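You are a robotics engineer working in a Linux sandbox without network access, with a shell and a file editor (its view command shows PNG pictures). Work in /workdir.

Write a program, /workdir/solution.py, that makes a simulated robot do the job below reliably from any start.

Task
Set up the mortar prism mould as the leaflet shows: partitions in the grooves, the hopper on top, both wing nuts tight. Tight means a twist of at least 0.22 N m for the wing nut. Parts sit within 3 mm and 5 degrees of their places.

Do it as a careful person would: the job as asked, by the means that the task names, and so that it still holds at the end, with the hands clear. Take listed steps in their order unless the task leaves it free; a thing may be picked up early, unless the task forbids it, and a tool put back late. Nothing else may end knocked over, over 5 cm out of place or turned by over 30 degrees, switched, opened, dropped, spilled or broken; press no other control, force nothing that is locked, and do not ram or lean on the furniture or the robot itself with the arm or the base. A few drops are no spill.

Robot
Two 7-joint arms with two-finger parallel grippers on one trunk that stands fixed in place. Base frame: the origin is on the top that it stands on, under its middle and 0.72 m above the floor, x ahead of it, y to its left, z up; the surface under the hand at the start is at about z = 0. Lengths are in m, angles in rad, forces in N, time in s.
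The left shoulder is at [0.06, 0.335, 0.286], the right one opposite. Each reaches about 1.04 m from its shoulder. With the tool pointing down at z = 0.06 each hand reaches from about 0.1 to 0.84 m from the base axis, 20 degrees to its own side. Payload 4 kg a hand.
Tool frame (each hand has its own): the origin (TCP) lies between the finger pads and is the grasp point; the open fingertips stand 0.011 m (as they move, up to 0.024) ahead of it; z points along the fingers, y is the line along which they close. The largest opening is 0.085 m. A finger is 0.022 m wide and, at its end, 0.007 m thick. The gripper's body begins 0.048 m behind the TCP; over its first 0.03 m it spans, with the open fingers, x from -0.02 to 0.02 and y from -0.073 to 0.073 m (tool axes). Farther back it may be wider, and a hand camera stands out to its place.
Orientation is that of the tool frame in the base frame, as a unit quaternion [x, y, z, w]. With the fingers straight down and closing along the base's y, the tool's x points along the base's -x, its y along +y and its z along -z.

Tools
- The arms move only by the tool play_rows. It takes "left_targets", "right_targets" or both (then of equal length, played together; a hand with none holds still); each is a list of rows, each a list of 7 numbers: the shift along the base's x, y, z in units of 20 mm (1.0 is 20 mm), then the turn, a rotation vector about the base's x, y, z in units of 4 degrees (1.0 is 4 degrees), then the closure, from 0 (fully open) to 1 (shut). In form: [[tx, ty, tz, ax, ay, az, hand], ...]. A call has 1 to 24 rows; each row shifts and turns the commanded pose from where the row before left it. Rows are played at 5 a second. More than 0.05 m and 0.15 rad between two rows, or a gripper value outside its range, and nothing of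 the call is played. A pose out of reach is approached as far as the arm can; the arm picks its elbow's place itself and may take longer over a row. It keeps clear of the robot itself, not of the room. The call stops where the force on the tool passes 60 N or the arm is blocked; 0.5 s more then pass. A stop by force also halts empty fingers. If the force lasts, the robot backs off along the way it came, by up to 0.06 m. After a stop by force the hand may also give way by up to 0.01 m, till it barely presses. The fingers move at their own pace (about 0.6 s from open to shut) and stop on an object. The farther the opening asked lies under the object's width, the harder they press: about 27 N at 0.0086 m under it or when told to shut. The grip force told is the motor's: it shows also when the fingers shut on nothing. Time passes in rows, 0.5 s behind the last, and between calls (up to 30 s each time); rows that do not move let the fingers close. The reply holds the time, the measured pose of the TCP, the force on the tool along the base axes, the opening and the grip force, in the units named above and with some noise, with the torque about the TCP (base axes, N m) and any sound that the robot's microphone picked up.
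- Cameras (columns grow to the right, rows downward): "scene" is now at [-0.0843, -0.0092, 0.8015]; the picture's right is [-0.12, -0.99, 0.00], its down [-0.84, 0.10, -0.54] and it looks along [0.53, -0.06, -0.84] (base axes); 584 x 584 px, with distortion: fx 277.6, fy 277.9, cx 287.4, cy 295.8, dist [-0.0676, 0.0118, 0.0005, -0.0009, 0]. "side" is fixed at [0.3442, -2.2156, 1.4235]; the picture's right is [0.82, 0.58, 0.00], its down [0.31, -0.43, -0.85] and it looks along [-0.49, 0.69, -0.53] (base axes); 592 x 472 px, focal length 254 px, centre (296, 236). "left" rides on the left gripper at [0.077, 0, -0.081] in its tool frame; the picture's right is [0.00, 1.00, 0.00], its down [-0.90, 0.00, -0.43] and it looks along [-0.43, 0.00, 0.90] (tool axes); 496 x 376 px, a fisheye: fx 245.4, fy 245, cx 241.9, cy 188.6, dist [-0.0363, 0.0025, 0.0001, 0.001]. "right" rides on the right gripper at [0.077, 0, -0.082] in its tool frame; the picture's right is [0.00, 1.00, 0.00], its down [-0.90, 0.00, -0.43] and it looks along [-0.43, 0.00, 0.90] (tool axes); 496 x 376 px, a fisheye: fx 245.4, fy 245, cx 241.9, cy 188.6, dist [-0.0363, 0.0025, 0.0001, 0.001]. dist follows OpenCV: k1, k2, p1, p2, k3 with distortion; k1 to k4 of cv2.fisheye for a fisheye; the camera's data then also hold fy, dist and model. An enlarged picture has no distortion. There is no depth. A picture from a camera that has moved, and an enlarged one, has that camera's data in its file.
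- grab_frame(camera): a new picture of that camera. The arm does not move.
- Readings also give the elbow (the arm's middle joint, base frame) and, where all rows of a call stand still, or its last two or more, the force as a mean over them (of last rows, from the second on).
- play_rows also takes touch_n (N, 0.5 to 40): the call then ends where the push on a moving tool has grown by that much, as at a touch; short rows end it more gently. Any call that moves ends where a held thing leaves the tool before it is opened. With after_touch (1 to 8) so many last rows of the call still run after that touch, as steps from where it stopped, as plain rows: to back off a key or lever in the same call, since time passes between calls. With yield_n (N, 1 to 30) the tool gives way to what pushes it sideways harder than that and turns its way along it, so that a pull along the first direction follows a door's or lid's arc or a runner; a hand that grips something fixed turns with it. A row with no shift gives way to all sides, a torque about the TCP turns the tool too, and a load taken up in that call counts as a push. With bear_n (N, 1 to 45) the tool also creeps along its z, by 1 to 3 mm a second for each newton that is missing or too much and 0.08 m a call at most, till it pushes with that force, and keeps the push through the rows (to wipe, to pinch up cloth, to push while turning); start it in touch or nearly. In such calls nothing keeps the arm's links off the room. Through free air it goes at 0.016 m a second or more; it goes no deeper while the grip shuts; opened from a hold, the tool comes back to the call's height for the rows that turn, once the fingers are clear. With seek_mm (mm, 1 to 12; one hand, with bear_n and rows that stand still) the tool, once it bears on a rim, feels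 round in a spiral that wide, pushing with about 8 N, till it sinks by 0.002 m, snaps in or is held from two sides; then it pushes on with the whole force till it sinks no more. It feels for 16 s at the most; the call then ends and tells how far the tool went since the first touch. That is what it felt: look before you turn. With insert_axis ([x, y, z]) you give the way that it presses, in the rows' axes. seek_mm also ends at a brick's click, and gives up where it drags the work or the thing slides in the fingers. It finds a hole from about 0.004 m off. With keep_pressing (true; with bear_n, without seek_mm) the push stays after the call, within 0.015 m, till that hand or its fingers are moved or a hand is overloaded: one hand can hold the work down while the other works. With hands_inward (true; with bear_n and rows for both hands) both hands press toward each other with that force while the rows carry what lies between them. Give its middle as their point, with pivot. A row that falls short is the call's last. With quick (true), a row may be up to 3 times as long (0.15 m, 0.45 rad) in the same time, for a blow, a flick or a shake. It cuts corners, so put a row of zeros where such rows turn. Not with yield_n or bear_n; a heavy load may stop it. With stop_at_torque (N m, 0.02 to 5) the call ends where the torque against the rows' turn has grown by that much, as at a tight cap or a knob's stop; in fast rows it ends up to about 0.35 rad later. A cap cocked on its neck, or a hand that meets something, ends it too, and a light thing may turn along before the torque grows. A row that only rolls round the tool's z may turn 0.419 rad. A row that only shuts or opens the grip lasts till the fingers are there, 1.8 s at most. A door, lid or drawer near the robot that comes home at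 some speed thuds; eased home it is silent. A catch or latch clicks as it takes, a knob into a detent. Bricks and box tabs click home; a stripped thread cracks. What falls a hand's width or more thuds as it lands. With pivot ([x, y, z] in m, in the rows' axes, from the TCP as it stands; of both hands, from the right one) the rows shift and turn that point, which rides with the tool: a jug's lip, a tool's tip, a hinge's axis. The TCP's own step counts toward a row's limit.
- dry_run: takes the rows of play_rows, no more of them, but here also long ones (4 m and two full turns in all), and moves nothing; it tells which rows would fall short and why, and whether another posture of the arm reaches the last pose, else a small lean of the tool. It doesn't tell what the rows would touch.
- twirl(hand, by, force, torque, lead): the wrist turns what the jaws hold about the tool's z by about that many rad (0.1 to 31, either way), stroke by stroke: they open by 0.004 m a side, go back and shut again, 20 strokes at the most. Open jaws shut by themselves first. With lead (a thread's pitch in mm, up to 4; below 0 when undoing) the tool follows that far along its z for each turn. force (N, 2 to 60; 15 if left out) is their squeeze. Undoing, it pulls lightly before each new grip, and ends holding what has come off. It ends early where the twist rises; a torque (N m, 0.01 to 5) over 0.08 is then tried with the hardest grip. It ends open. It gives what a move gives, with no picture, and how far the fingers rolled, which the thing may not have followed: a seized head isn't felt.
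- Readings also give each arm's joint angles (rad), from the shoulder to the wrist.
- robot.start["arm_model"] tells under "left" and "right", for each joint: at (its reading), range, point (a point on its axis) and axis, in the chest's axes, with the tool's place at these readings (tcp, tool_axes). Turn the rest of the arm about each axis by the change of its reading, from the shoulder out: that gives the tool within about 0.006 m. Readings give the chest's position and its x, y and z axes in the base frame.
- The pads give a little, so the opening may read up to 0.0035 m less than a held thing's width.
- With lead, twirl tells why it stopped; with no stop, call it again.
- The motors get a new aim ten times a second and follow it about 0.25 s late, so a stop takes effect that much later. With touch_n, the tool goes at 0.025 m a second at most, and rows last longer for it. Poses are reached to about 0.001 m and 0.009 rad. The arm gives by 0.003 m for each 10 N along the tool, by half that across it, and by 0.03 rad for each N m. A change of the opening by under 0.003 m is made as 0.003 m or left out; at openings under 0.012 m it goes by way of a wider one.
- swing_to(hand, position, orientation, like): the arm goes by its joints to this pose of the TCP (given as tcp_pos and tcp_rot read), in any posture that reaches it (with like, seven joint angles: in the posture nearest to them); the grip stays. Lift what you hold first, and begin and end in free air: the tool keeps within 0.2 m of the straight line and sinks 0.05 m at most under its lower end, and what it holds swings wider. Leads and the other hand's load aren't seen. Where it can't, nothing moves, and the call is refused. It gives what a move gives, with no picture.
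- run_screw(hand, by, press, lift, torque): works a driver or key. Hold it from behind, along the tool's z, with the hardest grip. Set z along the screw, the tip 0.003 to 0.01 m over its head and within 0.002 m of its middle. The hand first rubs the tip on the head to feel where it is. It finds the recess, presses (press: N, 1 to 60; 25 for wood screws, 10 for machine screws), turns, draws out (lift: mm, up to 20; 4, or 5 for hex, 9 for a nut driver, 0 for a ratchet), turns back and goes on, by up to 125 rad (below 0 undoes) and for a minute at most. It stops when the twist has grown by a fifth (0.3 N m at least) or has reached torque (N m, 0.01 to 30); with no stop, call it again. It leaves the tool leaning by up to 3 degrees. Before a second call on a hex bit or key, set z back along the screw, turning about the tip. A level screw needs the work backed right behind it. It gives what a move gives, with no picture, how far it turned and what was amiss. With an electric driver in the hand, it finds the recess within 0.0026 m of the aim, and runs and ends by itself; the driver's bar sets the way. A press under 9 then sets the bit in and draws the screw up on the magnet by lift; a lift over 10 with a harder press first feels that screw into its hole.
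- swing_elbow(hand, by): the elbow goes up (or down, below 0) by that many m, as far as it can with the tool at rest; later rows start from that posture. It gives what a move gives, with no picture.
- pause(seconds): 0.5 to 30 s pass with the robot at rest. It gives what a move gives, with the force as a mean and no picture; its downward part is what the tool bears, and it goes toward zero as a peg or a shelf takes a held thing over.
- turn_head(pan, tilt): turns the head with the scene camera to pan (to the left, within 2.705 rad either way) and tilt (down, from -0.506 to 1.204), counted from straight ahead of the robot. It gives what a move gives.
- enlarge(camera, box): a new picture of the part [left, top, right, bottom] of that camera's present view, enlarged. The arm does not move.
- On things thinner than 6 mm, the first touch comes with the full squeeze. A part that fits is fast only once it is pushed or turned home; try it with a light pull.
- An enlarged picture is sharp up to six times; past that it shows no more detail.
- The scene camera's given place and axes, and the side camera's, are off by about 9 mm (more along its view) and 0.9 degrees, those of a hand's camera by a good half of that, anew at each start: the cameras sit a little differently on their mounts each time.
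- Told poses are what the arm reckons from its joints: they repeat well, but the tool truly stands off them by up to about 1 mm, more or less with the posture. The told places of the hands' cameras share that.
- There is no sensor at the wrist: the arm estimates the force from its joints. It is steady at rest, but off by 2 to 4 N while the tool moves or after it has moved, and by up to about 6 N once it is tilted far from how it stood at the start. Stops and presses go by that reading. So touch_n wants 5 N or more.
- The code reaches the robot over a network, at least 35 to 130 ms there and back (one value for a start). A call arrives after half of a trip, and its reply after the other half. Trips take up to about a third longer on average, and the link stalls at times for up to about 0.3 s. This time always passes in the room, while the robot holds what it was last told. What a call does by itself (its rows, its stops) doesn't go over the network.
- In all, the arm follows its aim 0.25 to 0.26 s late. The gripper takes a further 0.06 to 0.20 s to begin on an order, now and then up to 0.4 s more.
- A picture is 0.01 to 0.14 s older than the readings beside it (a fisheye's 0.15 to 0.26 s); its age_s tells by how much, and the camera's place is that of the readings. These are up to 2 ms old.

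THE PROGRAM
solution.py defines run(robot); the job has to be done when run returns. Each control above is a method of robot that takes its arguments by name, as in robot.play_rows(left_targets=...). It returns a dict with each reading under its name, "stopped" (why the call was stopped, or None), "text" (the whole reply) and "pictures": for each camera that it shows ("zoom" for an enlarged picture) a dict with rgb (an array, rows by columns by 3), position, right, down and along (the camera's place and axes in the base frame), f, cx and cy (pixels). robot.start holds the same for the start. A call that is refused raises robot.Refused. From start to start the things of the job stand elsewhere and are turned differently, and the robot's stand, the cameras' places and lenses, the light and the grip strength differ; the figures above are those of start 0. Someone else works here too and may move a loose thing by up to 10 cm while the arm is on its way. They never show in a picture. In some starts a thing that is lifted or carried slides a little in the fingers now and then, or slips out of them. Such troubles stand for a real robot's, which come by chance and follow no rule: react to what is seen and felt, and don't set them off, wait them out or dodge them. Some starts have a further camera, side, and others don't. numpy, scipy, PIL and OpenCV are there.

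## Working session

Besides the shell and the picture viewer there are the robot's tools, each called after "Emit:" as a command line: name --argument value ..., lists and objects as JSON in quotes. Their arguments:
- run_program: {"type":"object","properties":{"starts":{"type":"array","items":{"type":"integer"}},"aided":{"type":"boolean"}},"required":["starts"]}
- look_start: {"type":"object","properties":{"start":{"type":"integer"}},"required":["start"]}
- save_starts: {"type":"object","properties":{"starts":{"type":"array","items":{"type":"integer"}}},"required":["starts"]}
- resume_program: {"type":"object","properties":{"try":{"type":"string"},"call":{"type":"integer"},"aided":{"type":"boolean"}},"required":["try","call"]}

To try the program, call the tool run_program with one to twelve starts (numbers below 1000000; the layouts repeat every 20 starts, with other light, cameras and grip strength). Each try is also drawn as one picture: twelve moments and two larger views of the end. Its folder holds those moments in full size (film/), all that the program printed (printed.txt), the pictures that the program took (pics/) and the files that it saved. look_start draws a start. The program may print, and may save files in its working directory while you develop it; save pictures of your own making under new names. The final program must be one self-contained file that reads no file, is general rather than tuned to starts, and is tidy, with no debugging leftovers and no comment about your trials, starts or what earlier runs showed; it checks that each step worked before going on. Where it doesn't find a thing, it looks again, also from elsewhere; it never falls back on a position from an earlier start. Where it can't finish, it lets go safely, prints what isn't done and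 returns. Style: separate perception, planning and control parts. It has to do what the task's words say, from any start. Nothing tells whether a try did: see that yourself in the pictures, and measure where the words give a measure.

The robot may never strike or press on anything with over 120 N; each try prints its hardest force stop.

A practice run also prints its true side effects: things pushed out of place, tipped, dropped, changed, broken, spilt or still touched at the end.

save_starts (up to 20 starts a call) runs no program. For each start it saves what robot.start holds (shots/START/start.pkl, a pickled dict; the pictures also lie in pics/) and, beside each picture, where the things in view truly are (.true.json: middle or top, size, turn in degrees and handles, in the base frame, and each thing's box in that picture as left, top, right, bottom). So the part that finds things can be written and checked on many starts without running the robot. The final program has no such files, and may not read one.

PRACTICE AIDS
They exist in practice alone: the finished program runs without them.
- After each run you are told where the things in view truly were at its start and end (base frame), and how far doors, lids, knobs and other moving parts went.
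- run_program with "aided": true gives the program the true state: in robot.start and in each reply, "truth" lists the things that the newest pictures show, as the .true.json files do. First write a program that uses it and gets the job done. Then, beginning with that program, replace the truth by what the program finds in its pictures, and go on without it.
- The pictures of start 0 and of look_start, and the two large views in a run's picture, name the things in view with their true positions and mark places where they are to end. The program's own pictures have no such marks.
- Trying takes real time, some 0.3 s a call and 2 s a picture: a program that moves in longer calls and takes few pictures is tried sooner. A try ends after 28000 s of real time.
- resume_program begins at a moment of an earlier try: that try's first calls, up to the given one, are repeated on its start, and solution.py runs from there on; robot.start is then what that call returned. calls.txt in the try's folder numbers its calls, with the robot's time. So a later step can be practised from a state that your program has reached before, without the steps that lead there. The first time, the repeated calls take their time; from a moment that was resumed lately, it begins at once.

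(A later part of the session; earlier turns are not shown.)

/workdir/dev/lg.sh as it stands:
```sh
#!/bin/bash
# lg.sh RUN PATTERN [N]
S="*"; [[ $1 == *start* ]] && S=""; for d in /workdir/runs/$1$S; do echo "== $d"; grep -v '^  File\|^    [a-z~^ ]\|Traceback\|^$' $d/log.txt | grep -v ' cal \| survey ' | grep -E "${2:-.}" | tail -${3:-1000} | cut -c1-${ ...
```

View /workdir/pics/a.png

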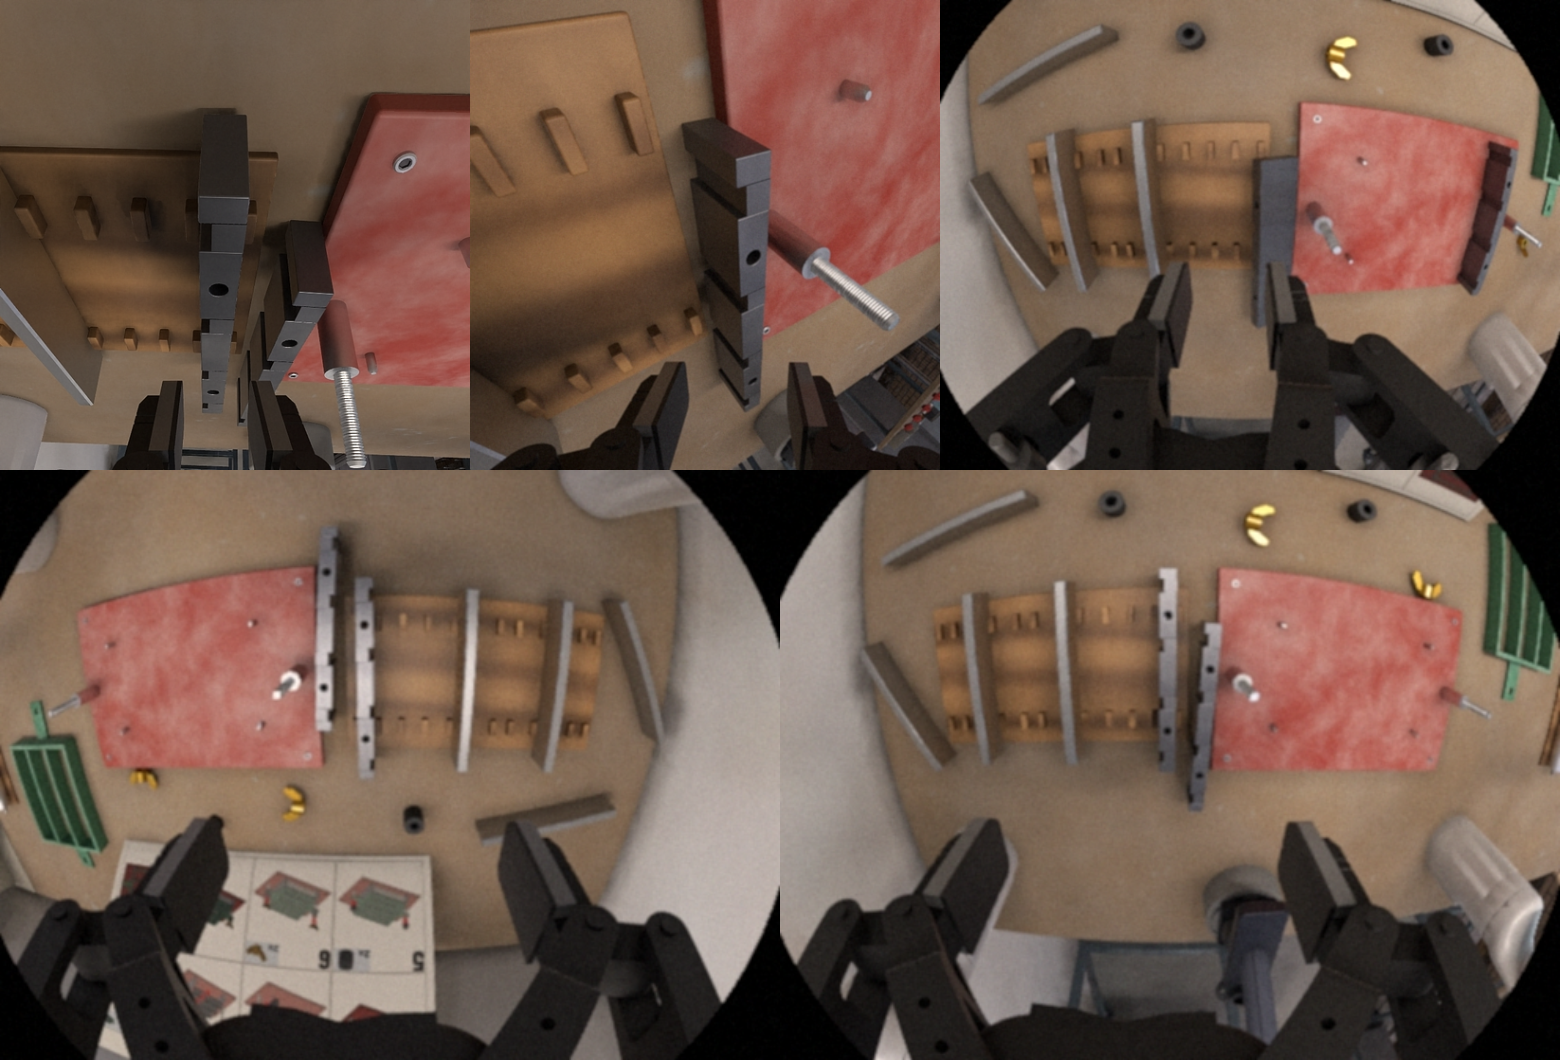

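```bash
cd /workdir/dev; for d in ../runs/055_*; do awk -v d=${d##*start} '/PLAN/{p=$5" "$7" "$8" "$9; h=""} /grasp w/{g=$6} /held/{s=$0; sub(/.*held/,"",s); h=h s} /nosed/{n=$0; sub(/.*nosed/,"",n)} /felt/{f=$0; sub(/.*felt/,"",f); getline; if ($0 ~ /truth/) {t=$0; getline}; while ($0 !~ /lowered|SETB/) getline; sub(/.*lowered/,"",$0); print d,p,g,"|",$0,"|",f; if ($0 ~ / [0-9][0-9]\.[0-9]* /) print "      ",h,"\n      ",n,"\n",t}' $d/log.txt; done | tr -s ' ' | cut -c1-200; ./lg.sh 055_start109 'PLAN|SETB| see |!' 1000 150| grep -B3 -A3 'get round'
```

```text
101 left pitch0 roll-1 bite20 19.8 | [-0.8 0.6 21.7 0.3 0.6 -0. ] [-0.1 -2.4 -6.8] | [-1.1 0.4 -8.7 0.3 0.6 -0. ] [-1.4 -2.8 -3.6] [-0.06, -0.03, 0.23]
 [-0.3 0.5 0.6 -0.9 -0.1 0.4] 0.9 342 [0.4 0.2 0.5 0.2 0.2 0. ] 0.91 342 
 [-1.7 -0.5 -0.9 -0.2 -3.4 -0.2] [-0.5 -3.8 -3.8] [0.17, -0.01, 0.29] 
 163 p34 302s truth [([0.209, -0.09, 0.06], -90.0, 1)] [ 0.2097 -0.0891 0.0637]
101 right pitch-12 roll2 bite20 20.4 | [-0.3 -0. 28.8 0.2 0.2 -0.1] [-1.6 0.4 -9.8] | [-0.3 -0.4 -7.4 0.1 0. -0.1] [-1.1 1.1 -4.7] [0.07, 0.0, -0.09]
 [-0.7 1.2 0.1 0.5 -0.2 -0.5] 0.73 233 [-0.1 0.2 -0.5 -0.2 -0.2 0.3] 0.86 233 
 [-0.8 0.2 -1.4 -0.2 -3.8 -0.1] [-0.2 1.4 -7. ] [0.15, 0.29, 0.04] 
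 209 p45 382s truth [([0.21, -0.094, 0.053], 90.0, 2)] [ 0.209 -0.0933 0.0651]
101 right pitch0 roll-1 bite20 20.0 | [ 0.5 -0.3 1.1 0.3 -0.3 0. ] [-1. -0.4 -8.2] | [-0. 0.3 -8.5 0.2 -0.2 0. ] [-0.8 -1.9 -4.9] [0.08, 0.15, -0.06]
101 left pitch-12 roll-1 bite20 19.8 | [ 0.6 -1.2 0.8 -0.5 0.3 -0. ] [-2.2 -1.7 -4.7] | [-0.8 -1.1 -8.9 -0.2 0.5 -0. ] [-3.7 2.5 -2.1] [-0.43, 0.27, 0.23]
101 left pitch25 roll0 bite20 19.8 | [ 0. -0.1 11.1 -0. -0.2 0.3] [ 1.8 1. -2. ] | [-0.6 0.2 -7.9 -0. -0.2 0.3] [ 1.6 1.2 -6.1] [-0.19, 0.31, -0.07]
 [ 2.7 0.7 -10.1 -0.7 -0. 0.5] 0.93 279 [ 0. -0. 0.1 -0.1 -0. 0.1] 0.89 279 
 [-2.9 0.1 -0.6 -0.2 -3.3 -0.1] [ 1. -0.8 -4.7] [0.35, 0.29, 0.2] 
 315 p70 532s truth [([0.308, -0.088, 0.073], 91.0, 1)] [ 0.3089 -0.0893 0.0633]
101 left pitch-25 roll-26 bite20 20.1 | [ 2.2 0.7 12.9 0.2 -0.3 0.1] [ 0. -1. -7.] | [ 0.4 0.3 -7.4 0.1 -0. 0.2] [-0.8 -5.9 -1.2] [-0.52, -0.06, 0.02]
 [-1.3 0.1 0.1 -0.1 0.1 0.8] 0.6 233 [-0.3 -0.2 -4.7 0.4 0.1 0.3] 0.67 234 
 [ 1.2 -0.1 0.5 0.2 -4.1 -0.3] [-1. -5.9 -5.1] [-0.35, 0.08, 0.19] 
 346 p77 580s truth [([0.36, -0.092, 0.064], 89.0, 2)] [ 0.3593 -0.0901 0.0646]
101 right pitch0 roll0 bite20 19.3 | [0.2 0.4 1. 0.2 0.2 0.4] [ 1. -0.4 -8.3] | [-0.1 0.4 -8.8 0.2 0.2 0.4] [-2.5 -1.7 -6.2] [0.2, -0.01, -0.16]
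104 right pitch0 roll-0 bite20 27.1 | [-0.6 -0. 0. 0. 0.1 -0.1] [-0.6 0.3 -6.2] | [-1.3 -0. -8.9 0. 0.3 -0.1] [ 0. 0.3 -4.8] [0.1, -0.14, 0.05]
104 left pitch0 roll-1 bite20 27.7 | [-1. 0.8 1.2 0.1 0. -0.2] [ 0.7 0.6 -2.7] | [-0.5 0.9 -8. 0.1 0. -0.1] [-1.5 0.6 -3.3] [-0.22, -0.1, 0.07]
104 left pitch0 roll1 bite20 27.9 | [-0.9 0.5 0.4 -0.2 0.2 -0.1] [-0.5 -0.4 -3.1] | [-0.4 0.5 -8.9 -0.2 0.2 -0.1] [-1.2 -0.8 -2.5] [-0.13, 0.02, 0.08]
104 left pitch-12 roll-17 bite20 27.4 | [-0.3 0.3 0.2 0.5 0.1 0.2] [-1.8 -0.9 -3.4] | [-0.6 0.3 -9.1 0.4 0.1 0.3] [ 0. 0.7 -3.1] [-0.09, 0.21, 0.09]
108 left pitch0 roll-0 bite20 25.2 | [-0. 0.2 1. 0.2 0.3 -0.2] [ 2. -1.9 -5.7] | [-0. 0.6 -7.7 0.2 0.3 -0.2] [-0.9 -0.2 -5.5] [0.0, 0.02, 0.28]
108 left pitch0 roll0 bite20 25.4 | [ 0.4 0.6 1.1 -0.1 0.2 -0.2] [ 0.9 -1.3 -5.5] | [-0.1 0.7 -8.7 -0.1 0.2 -0.2] [ 1.3 -0.1 -5.3] [-0.12, 0.28, 0.32]
108 left pitch0 roll0 bite20 24.7 | [ 0.2 0.3 0.8 -0.1 0.3 -0.1] [-0.9 -1.9 -5.4] | [-0.5 0.6 -8.9 0. 0.2 0. ] [ 0.5 -1.4 -5.2] [0.1, 0.01, 0.34]
108 left pitch-12 roll1 bite20 25.3 | [-0.6 -0.5 0.9 0.2 -0.1 -0.1] [-1.8 -1.4 -6.2] | [-0.4 -0.2 -8.4 -0. -0.2 0.1] [-1.5 -0.9 -5.9] [0.07, 0.02, 0.22]
109 left pitch0 roll-1 bite20 38.2 | [ 1.8 0.4 14.7 0.4 0. -0.4] [-0.2 -1.2 -5.7] | [ 0.3 0.3 -8.1 0.2 0.2 -0.2] [-1.8 -3.9 -1. ] [-0.18, 0.22, -0.18]
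 [ 1.6 -0.7 1.2 -1.4 0. -0.6] 0.83 255 [ 0.2 0. -0.3 -0. 0. 0.2] 0.81 253 
 [-1.3 -0.2 -0.3 0. -3.6 -0.2] [-1.2 -4.7 -2.9] [-0.06, 0.19, 0.06] 
 344 p73 581s truth [([0.259, 0.108, 0.063], -91.0, 2)] [0.2589 0.1061 0.0644]
109 left pitch0 roll0 bite20 38.8 | [ 0.3 0.1 1.3 0.2 -0. -0.3] [-0.3 0.3 -3. ] | [ 0.1 -0.4 -9.1 0.2 -0. -0.3] [-0.1 0.4 -3.5] [-0.04, 0.14, -0.06]
109 left pitch0 roll-1 bite20 39.2 | [-0. -0.1 3.3 0. 0.3 -0.2] [-1.4 -0.1 -3.1] | [-0.2 0. -8.6 -0.1 0.5 -0. ] [-2.8 1.4 -2.4] [-0.17, 0.14, 0.05]
109 right pitch0 roll0 bite20 38.7 | [-0.2 0.1 0.9 0.1 -0.1 0.2] [ 1. 0.1 -1.3] | [-0.8 0.3 -9.4 0.1 0.1 0.1] [ 0.6 -1. -4.9] [0.23, 0.16, 0.07]
109 left pitch-12 roll0 bite20 38.9 | [-0.5 -0.3 1.3 -0.1 -0.1 0.4] [-3.8 0.4 -2.7] | [-1.6 -0.5 -8.5 -0.2 -0.1 0.3] [-3.3 0.4 -3.6] [0.04, 0.02, 0.14]
112 left pitch0 roll-0 bite20 37.0 | [-0.4 0.2 -0.2 -0.3 0.3 -0.2] [-1.8 -0.6 -4.9] | [-0.3 -0. -8.8 -0.1 0.3 0.3] [ 0. -0.4 -5.4] [0.16, -0.29, -0.15]
112 left pitch0 roll-1 bite20 36.7 | [ 0.2 0.3 -0.5 -0.2 0.3 -0.2] [-0.6 0.3 -5.1] | [-0.1 -0.2 -8.5 -0.2 -0.1 -0.2] [-1.2 1. -6.2] [-0.1, -0.26, -0.23]
112 left pitch0 roll-1 bite20 37.0 | [-0.1 0.7 -0.3 0.2 -0.1 0. ] [-1.1 0.6 -4.4] | [ 0.1 0.8 -8.4 0.2 -0.1 0. ] [-1.4 1.2 -3.6] [-0.21, -0.22, -0.03]
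112 left pitch0 roll-0 bite20 36.6 | [ 0.3 -0.2 -0. -0.2 0.1 0. ] [-1.6 0.6 -4.9] | [-0.2 0.2 -8.4 -0.2 0.1 0. ] [-2.2 1.1 -5. ] [-0.24, -0.05, 0.06]
113 left pitch0 roll-1 bite20 22.7 | [-0.6 0.4 -0.6 0.1 0.3 0.1] [-0.5 -0.5 -6. ] | [-0.2 0.6 -8.8 -0. 0.2 0.1] [-0.5 0.1 -4.5] [-0.11, 0.22, 0.03]
113 left pitch0 roll1 bite20 23.3 | [ 0.4 -0.2 -0.1 -0.4 -0.1 -0.2] [-0.4 -0.6 -5.4] | [-0.4 0.1 -8.5 -0.4 -0.1 -0.1] [-0.4 0.3 -3.7] [0.0, 0.13, 0.02]
113 left pitch0 roll1 bite20 22.5 | [ 0.5 0.5 0.8 0.2 -0.3 0.2] [-1.1 -0.1 -6.5] | [ 0.2 0.1 -8.4 0.1 -0.2 0. ] [-2.8 1. -6.2] [-0.12, -0.12, 0.14]
113 left pitch0 roll1 bite20 23.1 | [-0. -0.2 0.7 0. 0.3 0.3] [-2.2 -0.3 -5.6] | [-0.2 -0. -8.2 -0.2 0.2 0.3] [-5.1 0. -4.6] [0.1, -0.13, 0.36]
114 left pitch0 roll0 bite20 36.8 | [-0.9 0.1 1.2 0.3 -0. -0. ] [-3. 1.8 -3.3] | [-1.2 0.3 -8.5 0.2 0. -0. ] [-2.8 1.6 -3.5] [-0.18, -0.27, 0.11]
114 left pitch0 roll0 bite20 37.1 | [-0.5 -0.3 -0.1 0.2 0.1 0.2] [-2.1 0.6 -3.6] | [-0.3 -0. -9. 0.1 0.3 0.4] [-2.5 1.5 -3.5] [-0.17, 0.15, -0.03]
114 left pitch0 roll0 bite20 36.6 | [ 1.2 0.5 18.5 0.4 -0.4 -0.4] [-1.3 -4.7 -4.3] | [-0.1 0.7 -8. 0.2 0. -0.3] [-1.1 -3.2 -2.8] [-0.19, 0.06, 0.0]
 [ 1.2 0. -0.8 -0.4 0. 0.4] 0.95 189 [ 0.5 0. -0.3 -0.2 0. 0. ] 0.92 195 
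 [-1. -0.5 -0.9 0.2 -3.7 -0.2] [-0.7 -2.9 -4. ] [-0.29, 0.26, -0.04] 
 240 p52 413s truth [([0.36, 0.008, 0.065], 89.0, 1)] [0.3599 0.0076 0.0645]
114 left pitch0 roll-0 bite20 36.8 | [-1.4 -0.9 0.3 -0.1 0. 0.2] [-3.7 0.7 -4.3] | [-1. -0.7 -9. -0.3 0.2 0.4] [-6.1 1.2 -2. ] [-0.15, -0.21, 0.13]
116 left pitch0 roll-1 bite20 39.0 | [ 0.4 0. 0.7 0.1 0.2 -0.2] [-0.2 0. -3.8] | [ 0.1 0.3 -9.4 -0. 0.4 0. ] [-1.9 -1.1 -5.6] [0.1, -0.17, 0.07]
116 left pitch0 roll1 bite20 38.6 | [ 0.2 -0.1 0.4 0.1 0.1 -0.1] [-0.9 -1.4 -4.2] | [ 0. 0.2 -8.8 -0.4 0. -0.1] [-0.9 -1.5 -4.6] [0.15, -0.03, 0.14]
116 left pitch0 roll0 bite20 38.6 | [-0.4 -0.2 0.9 0.4 0.3 -0.1] [-2.6 -0.5 -5.3] | [-0.9 -0.1 -8.2 0.3 0.2 -0. ] [-1.8 1.4 -5.8] [-0.22, -0.08, 0.21]
116 left pitch0 roll-1 bite20 38.4 | [-0.2 -0. 0.5 0.1 -0.1 0.2] [ 0.1 0.3 -4.8] | [-0.3 -0.2 -9. 0.1 -0.2 0.1] [-1.1 0.5 -4.1] [0.07, 0.05, 0.09]
119 left pitch0 roll1 bite20 34.9 | [ 0.4 0.1 -0.4 -0.2 0. -0.4] [ 0.3 0.5 -5.3] | [ 0. 0.4 -8.9 -0.3 0.1 -0.2] [-2. -0.1 -3.8] [-0.03, 0.17, 0.2]
119 left pitch0 roll0 bite20 34.9 | [0.1 0.3 0.2 0.1 0.1 0.1] [ 1.7 0.7 -3.5] | [-0.3 0. -9.1 -0. 0.3 0.1] [ 0.5 0.4 -3.3] [-0.02, 0.2, -0.05]
119 left pitch0 roll0 bite20 34.9 | [ 0.1 0.1 0.4 0.1 0. -0.4] [ 0.6 -0.1 -3.9] | [-0.6 -0.1 -8.8 -0. 0.5 -0.2] [-0.4 0.7 -4. ] [-0.02, 0.17, 0.1]
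119 left pitch-25 roll-1 bite20 34.7 | [ 0.2 0.1 0.5 0.1 -0.1 0. ] [ 1.3 -0.8 -2.9] | [-0.4 -0. -8.5 -0. -0. -0.1] [ 1.7 -0.3 -3.9] [0.03, 0.17, 0.05]
 103 p25 167s PLAN right slot pitch-25 roll-10 bite14 open23 c8.8
 136 p29 229s  see partition askew (0.3720 0.5681 0.0077) -143 s0.97 was [  4.    0.    0.3 -12.6  -0.4  -0.1]
 136 p29 229s PLAN left edges pitch0 roll2 bite6 open57 c4.3
 143 p29 239s SETBACK Jammed('the jaws do not get round the partition')
 200 p46 322s  see partition flat (0.3735 0.5689 0.0107) -143 s1.00 was [ 2.7  0.4  4.5  3.4 -0.9 -0.1]
 200 p46 322s PLAN left edges pitch0 roll-3 bite8 open57 c4.0
 207 p46 331s SETBACK Jammed('the jaws do not get round the partition')
 279 p63 478s  see partition flat (0.3718 0.5683 0.0085) -143 s0.95 was [ 3.8 -0.5  2.5  1.1  0.5  0.2]
 279 p63 478s PLAN left edges pitch-12 roll-1 bite8 open56 c4.3
 325 p68 550s  see partition upright (0.3380 0.3854 0.0246) -1 s0.82 was [ 1.1  0.   0.8  0.8  0.  -0. ]
```

```bash
cd /workdir/dev; grep -h ' see \(end\|part\)' ../runs/05[345]_*/log.txt | grep -o 's0\.[0-9]*\|s1\.00' | sort | uniq -c | head -16 | tr -s ' \n' ' '; echo; grep ' see \(end\|part\).* s0\.[4-7]' ../runs/05[345]_*/log.txt | cut -c9-170; grep ' see None' ../runs/055*/log.txt | cut -c9-120;  P='PLAN|SETB|TRUE| see |!|INJECT|down'; ./lg.sh 055_start104 "$P" 22 165; ./lg.sh 055_start108 "$P" 32 165
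```

```text
 1 s0.60 1 s0.61 1 s0.64 2 s0.65 1 s0.67 1 s0.68 3 s0.70 2 s0.71 1 s0.72 2 s0.73 1 s0.74 1 s0.75 1 s0.76 2 s0.77 2 s0.78 5 s0.79 
053_start4/log.txt:  76 p21 177s  see partition upright (0.3355 0.3090 0.0233) -169 s0.78 was [ 1.4 -0.2 -0.7  0.8 -0.   0.6]
054_start0/log.txt: 169 p25 949s  see end plate upright (0.3168 -0.0919 0.0373) -179 s0.75 was [15.3  0.6  5.3 -0.5 -0.1  1.3]
054_start0/log.txt: 491 p99 1493s  see partition upright (0.3419 0.1861 0.0251) -0 s0.79 was [ 1.9 -1.1  0.2  0.2  0.1  0.5]
054_start0/log.txt: 532 p107 1557s  see partition upright (0.3361 0.3022 0.0252) -1 s0.79 was [ 1.   0.   1.4 -0.3 -0.  -0.1]
054_start1/log.txt: 196 p40 317s  see partition upright (0.2669 -0.3112 0.0323) 0 s0.71 was [ 1.9  0.7 12.8  0.2  0.  -0.4]
054_start1/log.txt: 285 p64 491s  see partition askew (0.2228 0.2545 0.0258) -14 s0.70 was [1.3 1.3 1.6 0.7 0.3 0.1]
054_start1/log.txt: 483 p103 886s  see partition upright (0.2250 0.3914 0.0202) -162 s0.73 was [-2.   0.2  1.3  2.2  0.   0. ]
054_start10/log.txt: 306 p72 500s  see partition upright (0.2464 0.4082 0.0208) -3 s0.78 was [ 0.8 -1.5  1.5 -3.8 -0.   0.2]
054_start10/log.txt: 390 p94 616s  see partition upright (0.4963 -0.2701 0.0208) 90 s0.77 was [-0.1 -0.3  1.3 -0.8  0.  -0.2]
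054_start11/log.txt: 272 p47 696s  see end plate askew (0.3403 0.1075 0.0305) -179 s0.68 was [   6.7    0.7   -1.5    1.8   -5.6 -179.8]
054_start11/log.txt: 276 p48 700s  see end plate askew (0.3426 0.1066 0.0293) -179 s0.61 was [-2.3  0.9 -1.3  2.2 -2.   0.1]
054_start11/log.txt: 301 p51 739s  see end plate upright (0.3308 0.1056 0.0328) -179 s0.65 was [ 2.8  1.1  0.8  1.4 -0.   0. ]
054_start11/log.txt: 528 p95 1101s  see partition upright (0.2999 0.5665 0.0196) 1 s0.77 was [-0.8  1.3  0.5  0.7 -0.1 -0.4]
054_start18/log.txt: 311 p59 508s  see partition upright (0.1546 0.4936 0.0222) -16 s0.71 was [ 0.4 -3.   3.1 -1.3  0.   0.4]
054_start3/log.txt: 410 p109 1099s  see end plate upright (0.2835 0.0686 0.0242) 0 s0.70 was [ 0.9  4.9  2.4 11.  -0.1  0.1]
054_start5/log.txt: 246 p50 468s  see partition askew (0.2539 0.2781 0.0270) -3 s0.70 was [ 1.  -1.   2.9 -0.2 -0.9 -0.7]
054_start5/log.txt: 672 p143 1214s  see partition upright (0.1993 -0.3542 0.0217) -137 s0.76 was [-3.1 -0.8  2.3 -1.3  0.1 -0.1]
054_start6/log.txt: 311 p61 582s  see partition upright (0.2885 0.2159 0.0239) -176 s0.74 was [ 1.3 -4.6  0.9 -1.4  0.   0.3]
054_start6/log.txt: 376 p75 686s  see partition upright (0.2649 0.4433 0.0197) -22 s0.72 was [ 1.8  3.5  0.4 -0.9  0.1  0.2]
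055_start101/log.txt: 327 p72 548s  see partition upright (0.2235 0.3915 0.0209) -162 s0.65 was [-1.4 -0.8  0.2  3.   0.   0.3]
055_start102/log.txt: 181 p53 344s  see end plate askew (0.5617 -0.1802 0.0252) 95 s0.79 was [47.   1.5 10.9 -0.2 -4.3  3.2]
055_start114/log.txt: 522 p130 997s  see partition askew (0.4247 -0.4536 0.0216) 3 s0.67 was [-3.1 11.3  6.  20.5  5.2 -0.2]
055_start114/log.txt: 526 p131 1005s  see partition askew (0.4767 -0.4556 0.0190) 3 s0.60 was [ 51.8  -3.5   3.4 -22.3  -9.3   2.2]
055_start114/log.txt: 530 p132 1011s  see partition askew (0.4193 -0.4479 0.0143) -1 s0.64 was [-57.   11.1  -0.  -12.7   5.   -3.4]
055_start114/log.txt: 610 p149 1178s  see partition askew (0.1551 0.3529 0.0255) -103 s0.73 was [ -1.2  -5.6  -4.3 -15.    4.7  -4.8]
055_start119/log.txt: 220 p50 324s  see partition upright (0.1642 0.5592 0.0200) -165 s0.79 was [ 2.3 -0.2  0.7  2.   0.1  0.7]
055_start119/log.txt: 248 p55 366s  see partition upright (0.1595 0.1095 0.0198) -75 s0.79 was [-1.6 -0.1  0.3  1.2 -0.1 -0.2]
055_start108/log.txt: 444 p99 640s  see None was sleeve lying (0.5389 -0.0649 0.0106) 2 s0.78
055_start108/log.txt: 561 p133 842s  see None was sleeve lying (0.5397 -0.0646 0.0106) 0 s0.87
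055_start108/log.txt: 630 p150 984s  see None was sleeve lying (0.5399 -0.0645 0.0107) -1 s0.75
== /workdir/runs/055_start104
 632 p129 1169s  see wing nut lying (0.4607 0.0031 0.0089) -43 s0.94 was [-0.7  0.3 -0.1 -0.  -5.  -0.3]
 632 p129 1169s PLAN right -> wing nut upright (0.4120 -0.3330 0.0100) 2 s1.00 pitch-25 roll-8 bite4 open29 c3.9
 644 p130 1188s   down [ 411.7 -309.5   36.1  122.   -14.1    2.9] [-0.4 -0.8 -2.9] 0.0131
 652 p132 1200s  see wing nut lying (0.4126 -0.3506 0.0089) -20 s0.92 was [ -0.  -17.6  -1.1   1.6   8.2 -22.3]
 656 p133 1205s  see wing nut lying (0.4129 -0.3505 0.0089) -21 s0.94 was [  0.3   0.2   0.   -0.  -13.5  -0.6]
 656 p133 1205s PLAN right -> wing nut upright (0.4120 -0.3330 0.0100) -156 s1.00 pitch0 roll0 bite4 open29 c1.6
 670 p134 1230s   down [ 422.2 -350.9   26.8   33.2 -142.5  -76.8] [-1.6  1.4  2.8] 0.0128
 680 p136 1242s  see wing nut upright (0.4129 -0.3340 0.0100) 23 s0.94 was [ -0.4   1.3   0.    0.    0.  178.5]
 680 p136 1242s PLAN right slot pitch0 roll-0 bite10 open34 c1.6
 702 p139 1274s SETBACK Lost('no part for this step can be found and taken')
 758 p156 1360s  see wing nut on its wings (0.4484 -0.1463 0.0084) 96 s0.78 was [ -1.1   5.2  -0.7   0.8 -13.1   2.5]
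 758 p156 1360s PLAN NONE
 758 p156 1360s SETBACK Lost('no part for this step can be found and taken')
 818 p172 1467s SETBACK Lost('no part for this step can be found and taken')
 870 p188 1574s SETBACK Lost('no part for this step can be found and taken')
 928 p205 1665s  see wing nut on its wings (0.4504 -0.1475 0.0086) 95 s0.88 was [ 0.1  3.1 -0.3  0.6  0.2 -9.4]
 935 p206 1680s  see wing nut on its wings (0.4509 -0.1472 0.0084) 97 s0.87 was [ 0.2 -0.5 -0.2  0.4  1.7  1.8]
 939 p207 1687s  see wing nut on its wings (0.4507 -0.1472 0.0084) 96 s0.84 was [ 0.   0.2  0.1  0.  -0.4 -0.2]
 939 p207 1687s PLAN right -> wing nut upright (0.4960 0.2340 0.0100) 141 s1.00 pitch0 roll23 bite4 open29 c3.9
 957 p208 1735s   down [ 483.5  218.    26.9 -118.3   39.2  -26.4] [-1.   1.4  3.8] 0.0131
 972 p210 1757s  see wing nut upright (0.4934 0.2319 0.0100) 137 s0.95 was [ 0.8  3.3 -0.   0.  -0.  -4. ]
 972 p210 1757s PLAN left slot pitch0 roll0 bite10 open34 c2.0
== /workdir/runs/055_start108
 561 p133 842s  see None was sleeve lying (0.5397 -0.0646 0.0106) 0 s0.87
 561 p133 842s SETBACK Lost('the sleeve is not where it was seen')
 630 p150 984s  see None was sleeve lying (0.5399 -0.0645 0.0107) -1 s0.75
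 630 p150 984s SETBACK Lost('the sleeve is not where it was seen')
 689 p167 1104s  see sleeve lying (0.5410 -0.0647 0.0110) -1 s1.00 was [ 2.6  1.6  0.3 -0.1 -0.  -3.6]
 689 p167 1104s PLAN right -> sleeve upright (0.4540 -0.3120 0.0130) -1 s1.00 pitch-10 roll-0 bite4 open42 c7.9
 708 p168 1146s   down [ 441.5 -326.1   33.9   49.3  133.9   73.2] [ 0.2 -2.6  1.5] 0.026
 719 p170 1161s  see sleeve upright (0.4523 -0.3128 0.0130) -0 s0.99 was [-1.7 -0.8  0.   0.  -0.   0.6]
 719 p170 1161s PLAN right slot pitch0 roll-0 bite16 open38 c1.1
 743 p174 1188s  see wing nut lying (0.4612 -0.2325 0.0089) -20 s0.96 was [ -0.3   1.    0.4  -2.2 -25.4   0.9]
 747 p175 1192s  see wing nut lying (0.4606 -0.2324 0.0090) -20 s0.96 was [-0.6 -0.1  0.2  0.  19.1  0.2]
 753 p176 1202s  see wing nut lying (0.4611 -0.2328 0.0090) -20 s0.93 was [ 0.6 -0.2  0.1 -0.  -6.4 -0.3]
 753 p176 1202s PLAN right -> wing nut upright (0.4540 -0.3120 0.0100) 115 s1.00 pitch25 roll0 bite4 open29 c3.7
 766 p176 1227s   ! play_rows heard: thud stopped in row 5 (right hand): the held thing left the tool; the commanded pose is now the measured one
 766 p176 1227s SETBACK Lost('the wing nut slipped out of the jaws')
 823 p193 1315s  see wing nut lying (0.5018 0.0017 0.0090) 148 s0.87 was [-1.  -0.4  0.7  0.4 14.7 -0.4]
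 823 p193 1315s PLAN right -> wing nut upright (0.4120 -0.3330 0.0100) 148 s1.00 pitch0 roll-0 bite4 open29 c1.9
 837 p194 1335s   down [ 401.2 -350.    26.8 -119.    33.9  -20. ] [ 0.7 -2.3  1.8] 0.0128
 845 p196 1343s  see wing nut upright (0.4109 -0.3319 0.0100) 147 s0.91 was [ 1.5 -0.3  0.  -0.  -0.  -0.2]
 845 p196 1343s PLAN right slot pitch0 roll-0 bite10 open34 c1.8
 872 p200 1380s  see wing nut lying (0.5439 -0.2444 0.0090) 5 s0.70 was [-0.2 -1.3  0.2 -1.4 18.7  1.9]
 872 p200 1380s PLAN NONE
 872 p200 1380s SETBACK Lost('no part for this step can be found and taken')
 944 p217 1514s  see wing nut lying (0.5433 -0.2433 0.0090) 8 s0.62 was [-0.4  3.5 -1.8  3.4 33.4  5.9]
 944 p217 1514s PLAN NONE
 944 p217 1514s SETBACK Lost('no part for this step can be found and taken')
1001 p233 1638s SETBACK Lost('no part for this step can be found and taken')
1055 p250 1720s  see wing nut lying (0.5431 -0.2437 0.0090) 9 s0.63 was [-0.7  2.2  0.5 -1.  31.1 10.8]
1059 p251 1723s  see wing nut lying (0.5428 -0.2475 0.0090) 3 s0.53 was [-0.9 -3.7 -0.  -0.1 -8.9 -6.6]
1063 p252 1728s  see wing nut lying (0.5433 -0.2441 0.0090) 7 s0.71 was [ 0.7  3.3 -0.1  0.3 -1.3  4.1]
1063 p252 1728s PLAN NONE
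1063 p252 1728s SETBACK Lost('no part for this step can be found and taken')
```

```bash
cd /workdir/dev; wc -l src/*.py *.py | tail -50; cat src/y_job.py
```

```text
    28 ik1.py
    23 inject.py
   178 kin.py
     4 layouts.py
    24 m1.py
    25 m2.py
    25 m3.py
    15 m4.py
    22 p1.py
     8 p10.py
     1 p11.py
    31 p12.py
     7 p13.py
    13 p14.py
    31 p15.py
    12 p16.py
    40 p2.py
    58 p3.py
    15 p4.py
    36 p5.py
    46 p6.py
    59 p7.py
    12 p8.py
    15 p9.py
    27 plib.py
     4 probe0.py
    31 probe2.py
    57 probe_lib.py
    13 show.py
     7 stress1.py
     1 strict.py
     9 t1.py
    10 t10.py
    13 t11.py
    12 t12.py
    14 t13.py
    16 t14.py
    14 t15.py
    19 t16.py
    29 t2.py
    16 t3.py
    20 t4.py
    13 t5.py
     9 t6.py
    35 t7.py
    18 t8.py
    12 t9.py
    33 util.py
    14 vw.py
  4392 total


# ======================================================================
# The job
# ======================================================================

MOST_MOVES, MOST_SETBACKS_IN_A_ROW = 90, 7


class Job:
    """Follows the leaflet step by step, and takes up a step again where it went wrong."""

    def __init__(self, robot):
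        self.fitter = Fitter(robot)
        self.scene, self.arms = self.fitter.scene, self.fitter.arms
        self.surveyed = False

    @contextlib.contextmanager
    def attempting(self, plan):
        """Note a plan that goes wrong, so that another is preferred next time."""
        try:
            yield
        except Setback:
            self.scene.failures.append(plan)
            self.scene.mishaps += [plan.thing.place, plan.arm.pose[:3, 3]]
            raise

    def move(self, things, choose):
        plan = choose(things, self.arms)
        if not plan:
            self.scene.mishaps += [thing.place for thing in (self.scene.base, *self.scene.things)]
            raise Lost("no part for this step can be found and taken")
        with self.attempting(plan):
            plan = self.fitter.line_up(plan, lambda thing, arms: choose([thing], arms))
            try:
                if plan:
                    self.fitter.perform(plan)
            except Jammed:
                if not self.loosen(plan.thing):
                    raise

    def loosen(self, thing):
        """Take a plate that is jammed or hemmed in by an end, and work it loose. Returns whether an end could be taken."""
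        for plan in Planner(self.scene, self.arms).loosenings(thing):
            with contextlib.suppress(Jammed):
                self.fitter.park(plan.arm.other)
                self.fitter.take_hold(plan)
            if plan.arm.held:
                self.fitter.work_loose(plan)
                return True
        return False

    def onward(self, things, arms):
        return Planner(self.scene, arms).next_move(things, self.arms)

    def aside(self, things, arms):
        return Planner(self.scene, arms).staging(things[0], self.arms)

    def clear_the_way(self):
        """Small parts that the finished mould would wall in are first laid where they can be taken."""
        due = self.scene.open_slots()[0].kind
        for thing in [thing for thing in self.scene.things if thing.kind in SMALL_PARTS and thing.kind is not due]:
            if not Planner(self.scene.when_due(thing.kind), self.arms).graspable(thing, 2.5) and self.aside([thing], self.arms):
                self.move([thing], self.aside)

    def tighten(self):
        """Work on the higher of the nuts that are not tight."""
        slot = max(self.scene.open_slots(), key=lambda slot: slot.gap)
        plan = Planner(self.scene, self.arms).tightening(slot)
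        if not plan:
            raise Lost("no way is found to turn a wing nut")
        with self.attempting(plan):
            self.fitter.screw_down(plan, next(other for other in self.scene.steps[-1] if other is not slot))

    def advance(self):
        """Make one move toward the leaflet's next step."""
        if not self.scene.base:
            return self.fitter.first_look()
        for arm in self.arms:
            if arm.held:
                self.scene.mishaps.append(arm.pose[:3, 3])
                return self.fitter.let_go(arm)
        if not self.surveyed:
            self.fitter.survey()
            self.surveyed = True
            return self.clear_the_way()
        if all(slot.thing for slot in self.scene.slots):
            return self.tighten()
        kind = self.scene.open_slots()[0].kind
        things = [thing for thing in self.scene.things if thing.kind is kind]
        fallen = [thing for thing in things if thing.rest.name != "upright" and (kind in THICKNESS or thing.ground > RACK_HEIGHT)]
        return self.move(fallen or things, self.onward)

    def work(self):
        setbacks = 0
        for _ in range(MOST_MOVES):
            done = sum(slot.done for slot in self.scene.slots)
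            try:
                self.advance()
            except Setback as setback:
                say('SETBACK', repr(setback))
                print(f"Setback: {setback}.")
                self.surveyed &= not isinstance(setback, Lost)
                setbacks += 1
            if sum(slot.done for slot in self.scene.slots) > done:
                setbacks = 0
            if not self.scene.open_slots() or setbacks >= MOST_SETBACKS_IN_A_ROW:
                return

    def withdraw(self):
        for step, arm in itertools.product((self.fitter.let_go, self.fitter.park), self.arms) if self.scene.base else ():
            with contextlib.suppress(Setback):
                step(arm)

    def report(self):
        missing = [f"{slot.kind.name} not {'tight' if slot.thing else 'in place'}" for slot in self.scene.slots if not slot.done]
        print(f"Not done: {', '.join(missing)}." if missing else "The mould is set up and both wing nuts are tight.")


def run(robot):
    job = Job(robot)
    job.work()
    job.withdraw()
    job.report()
```

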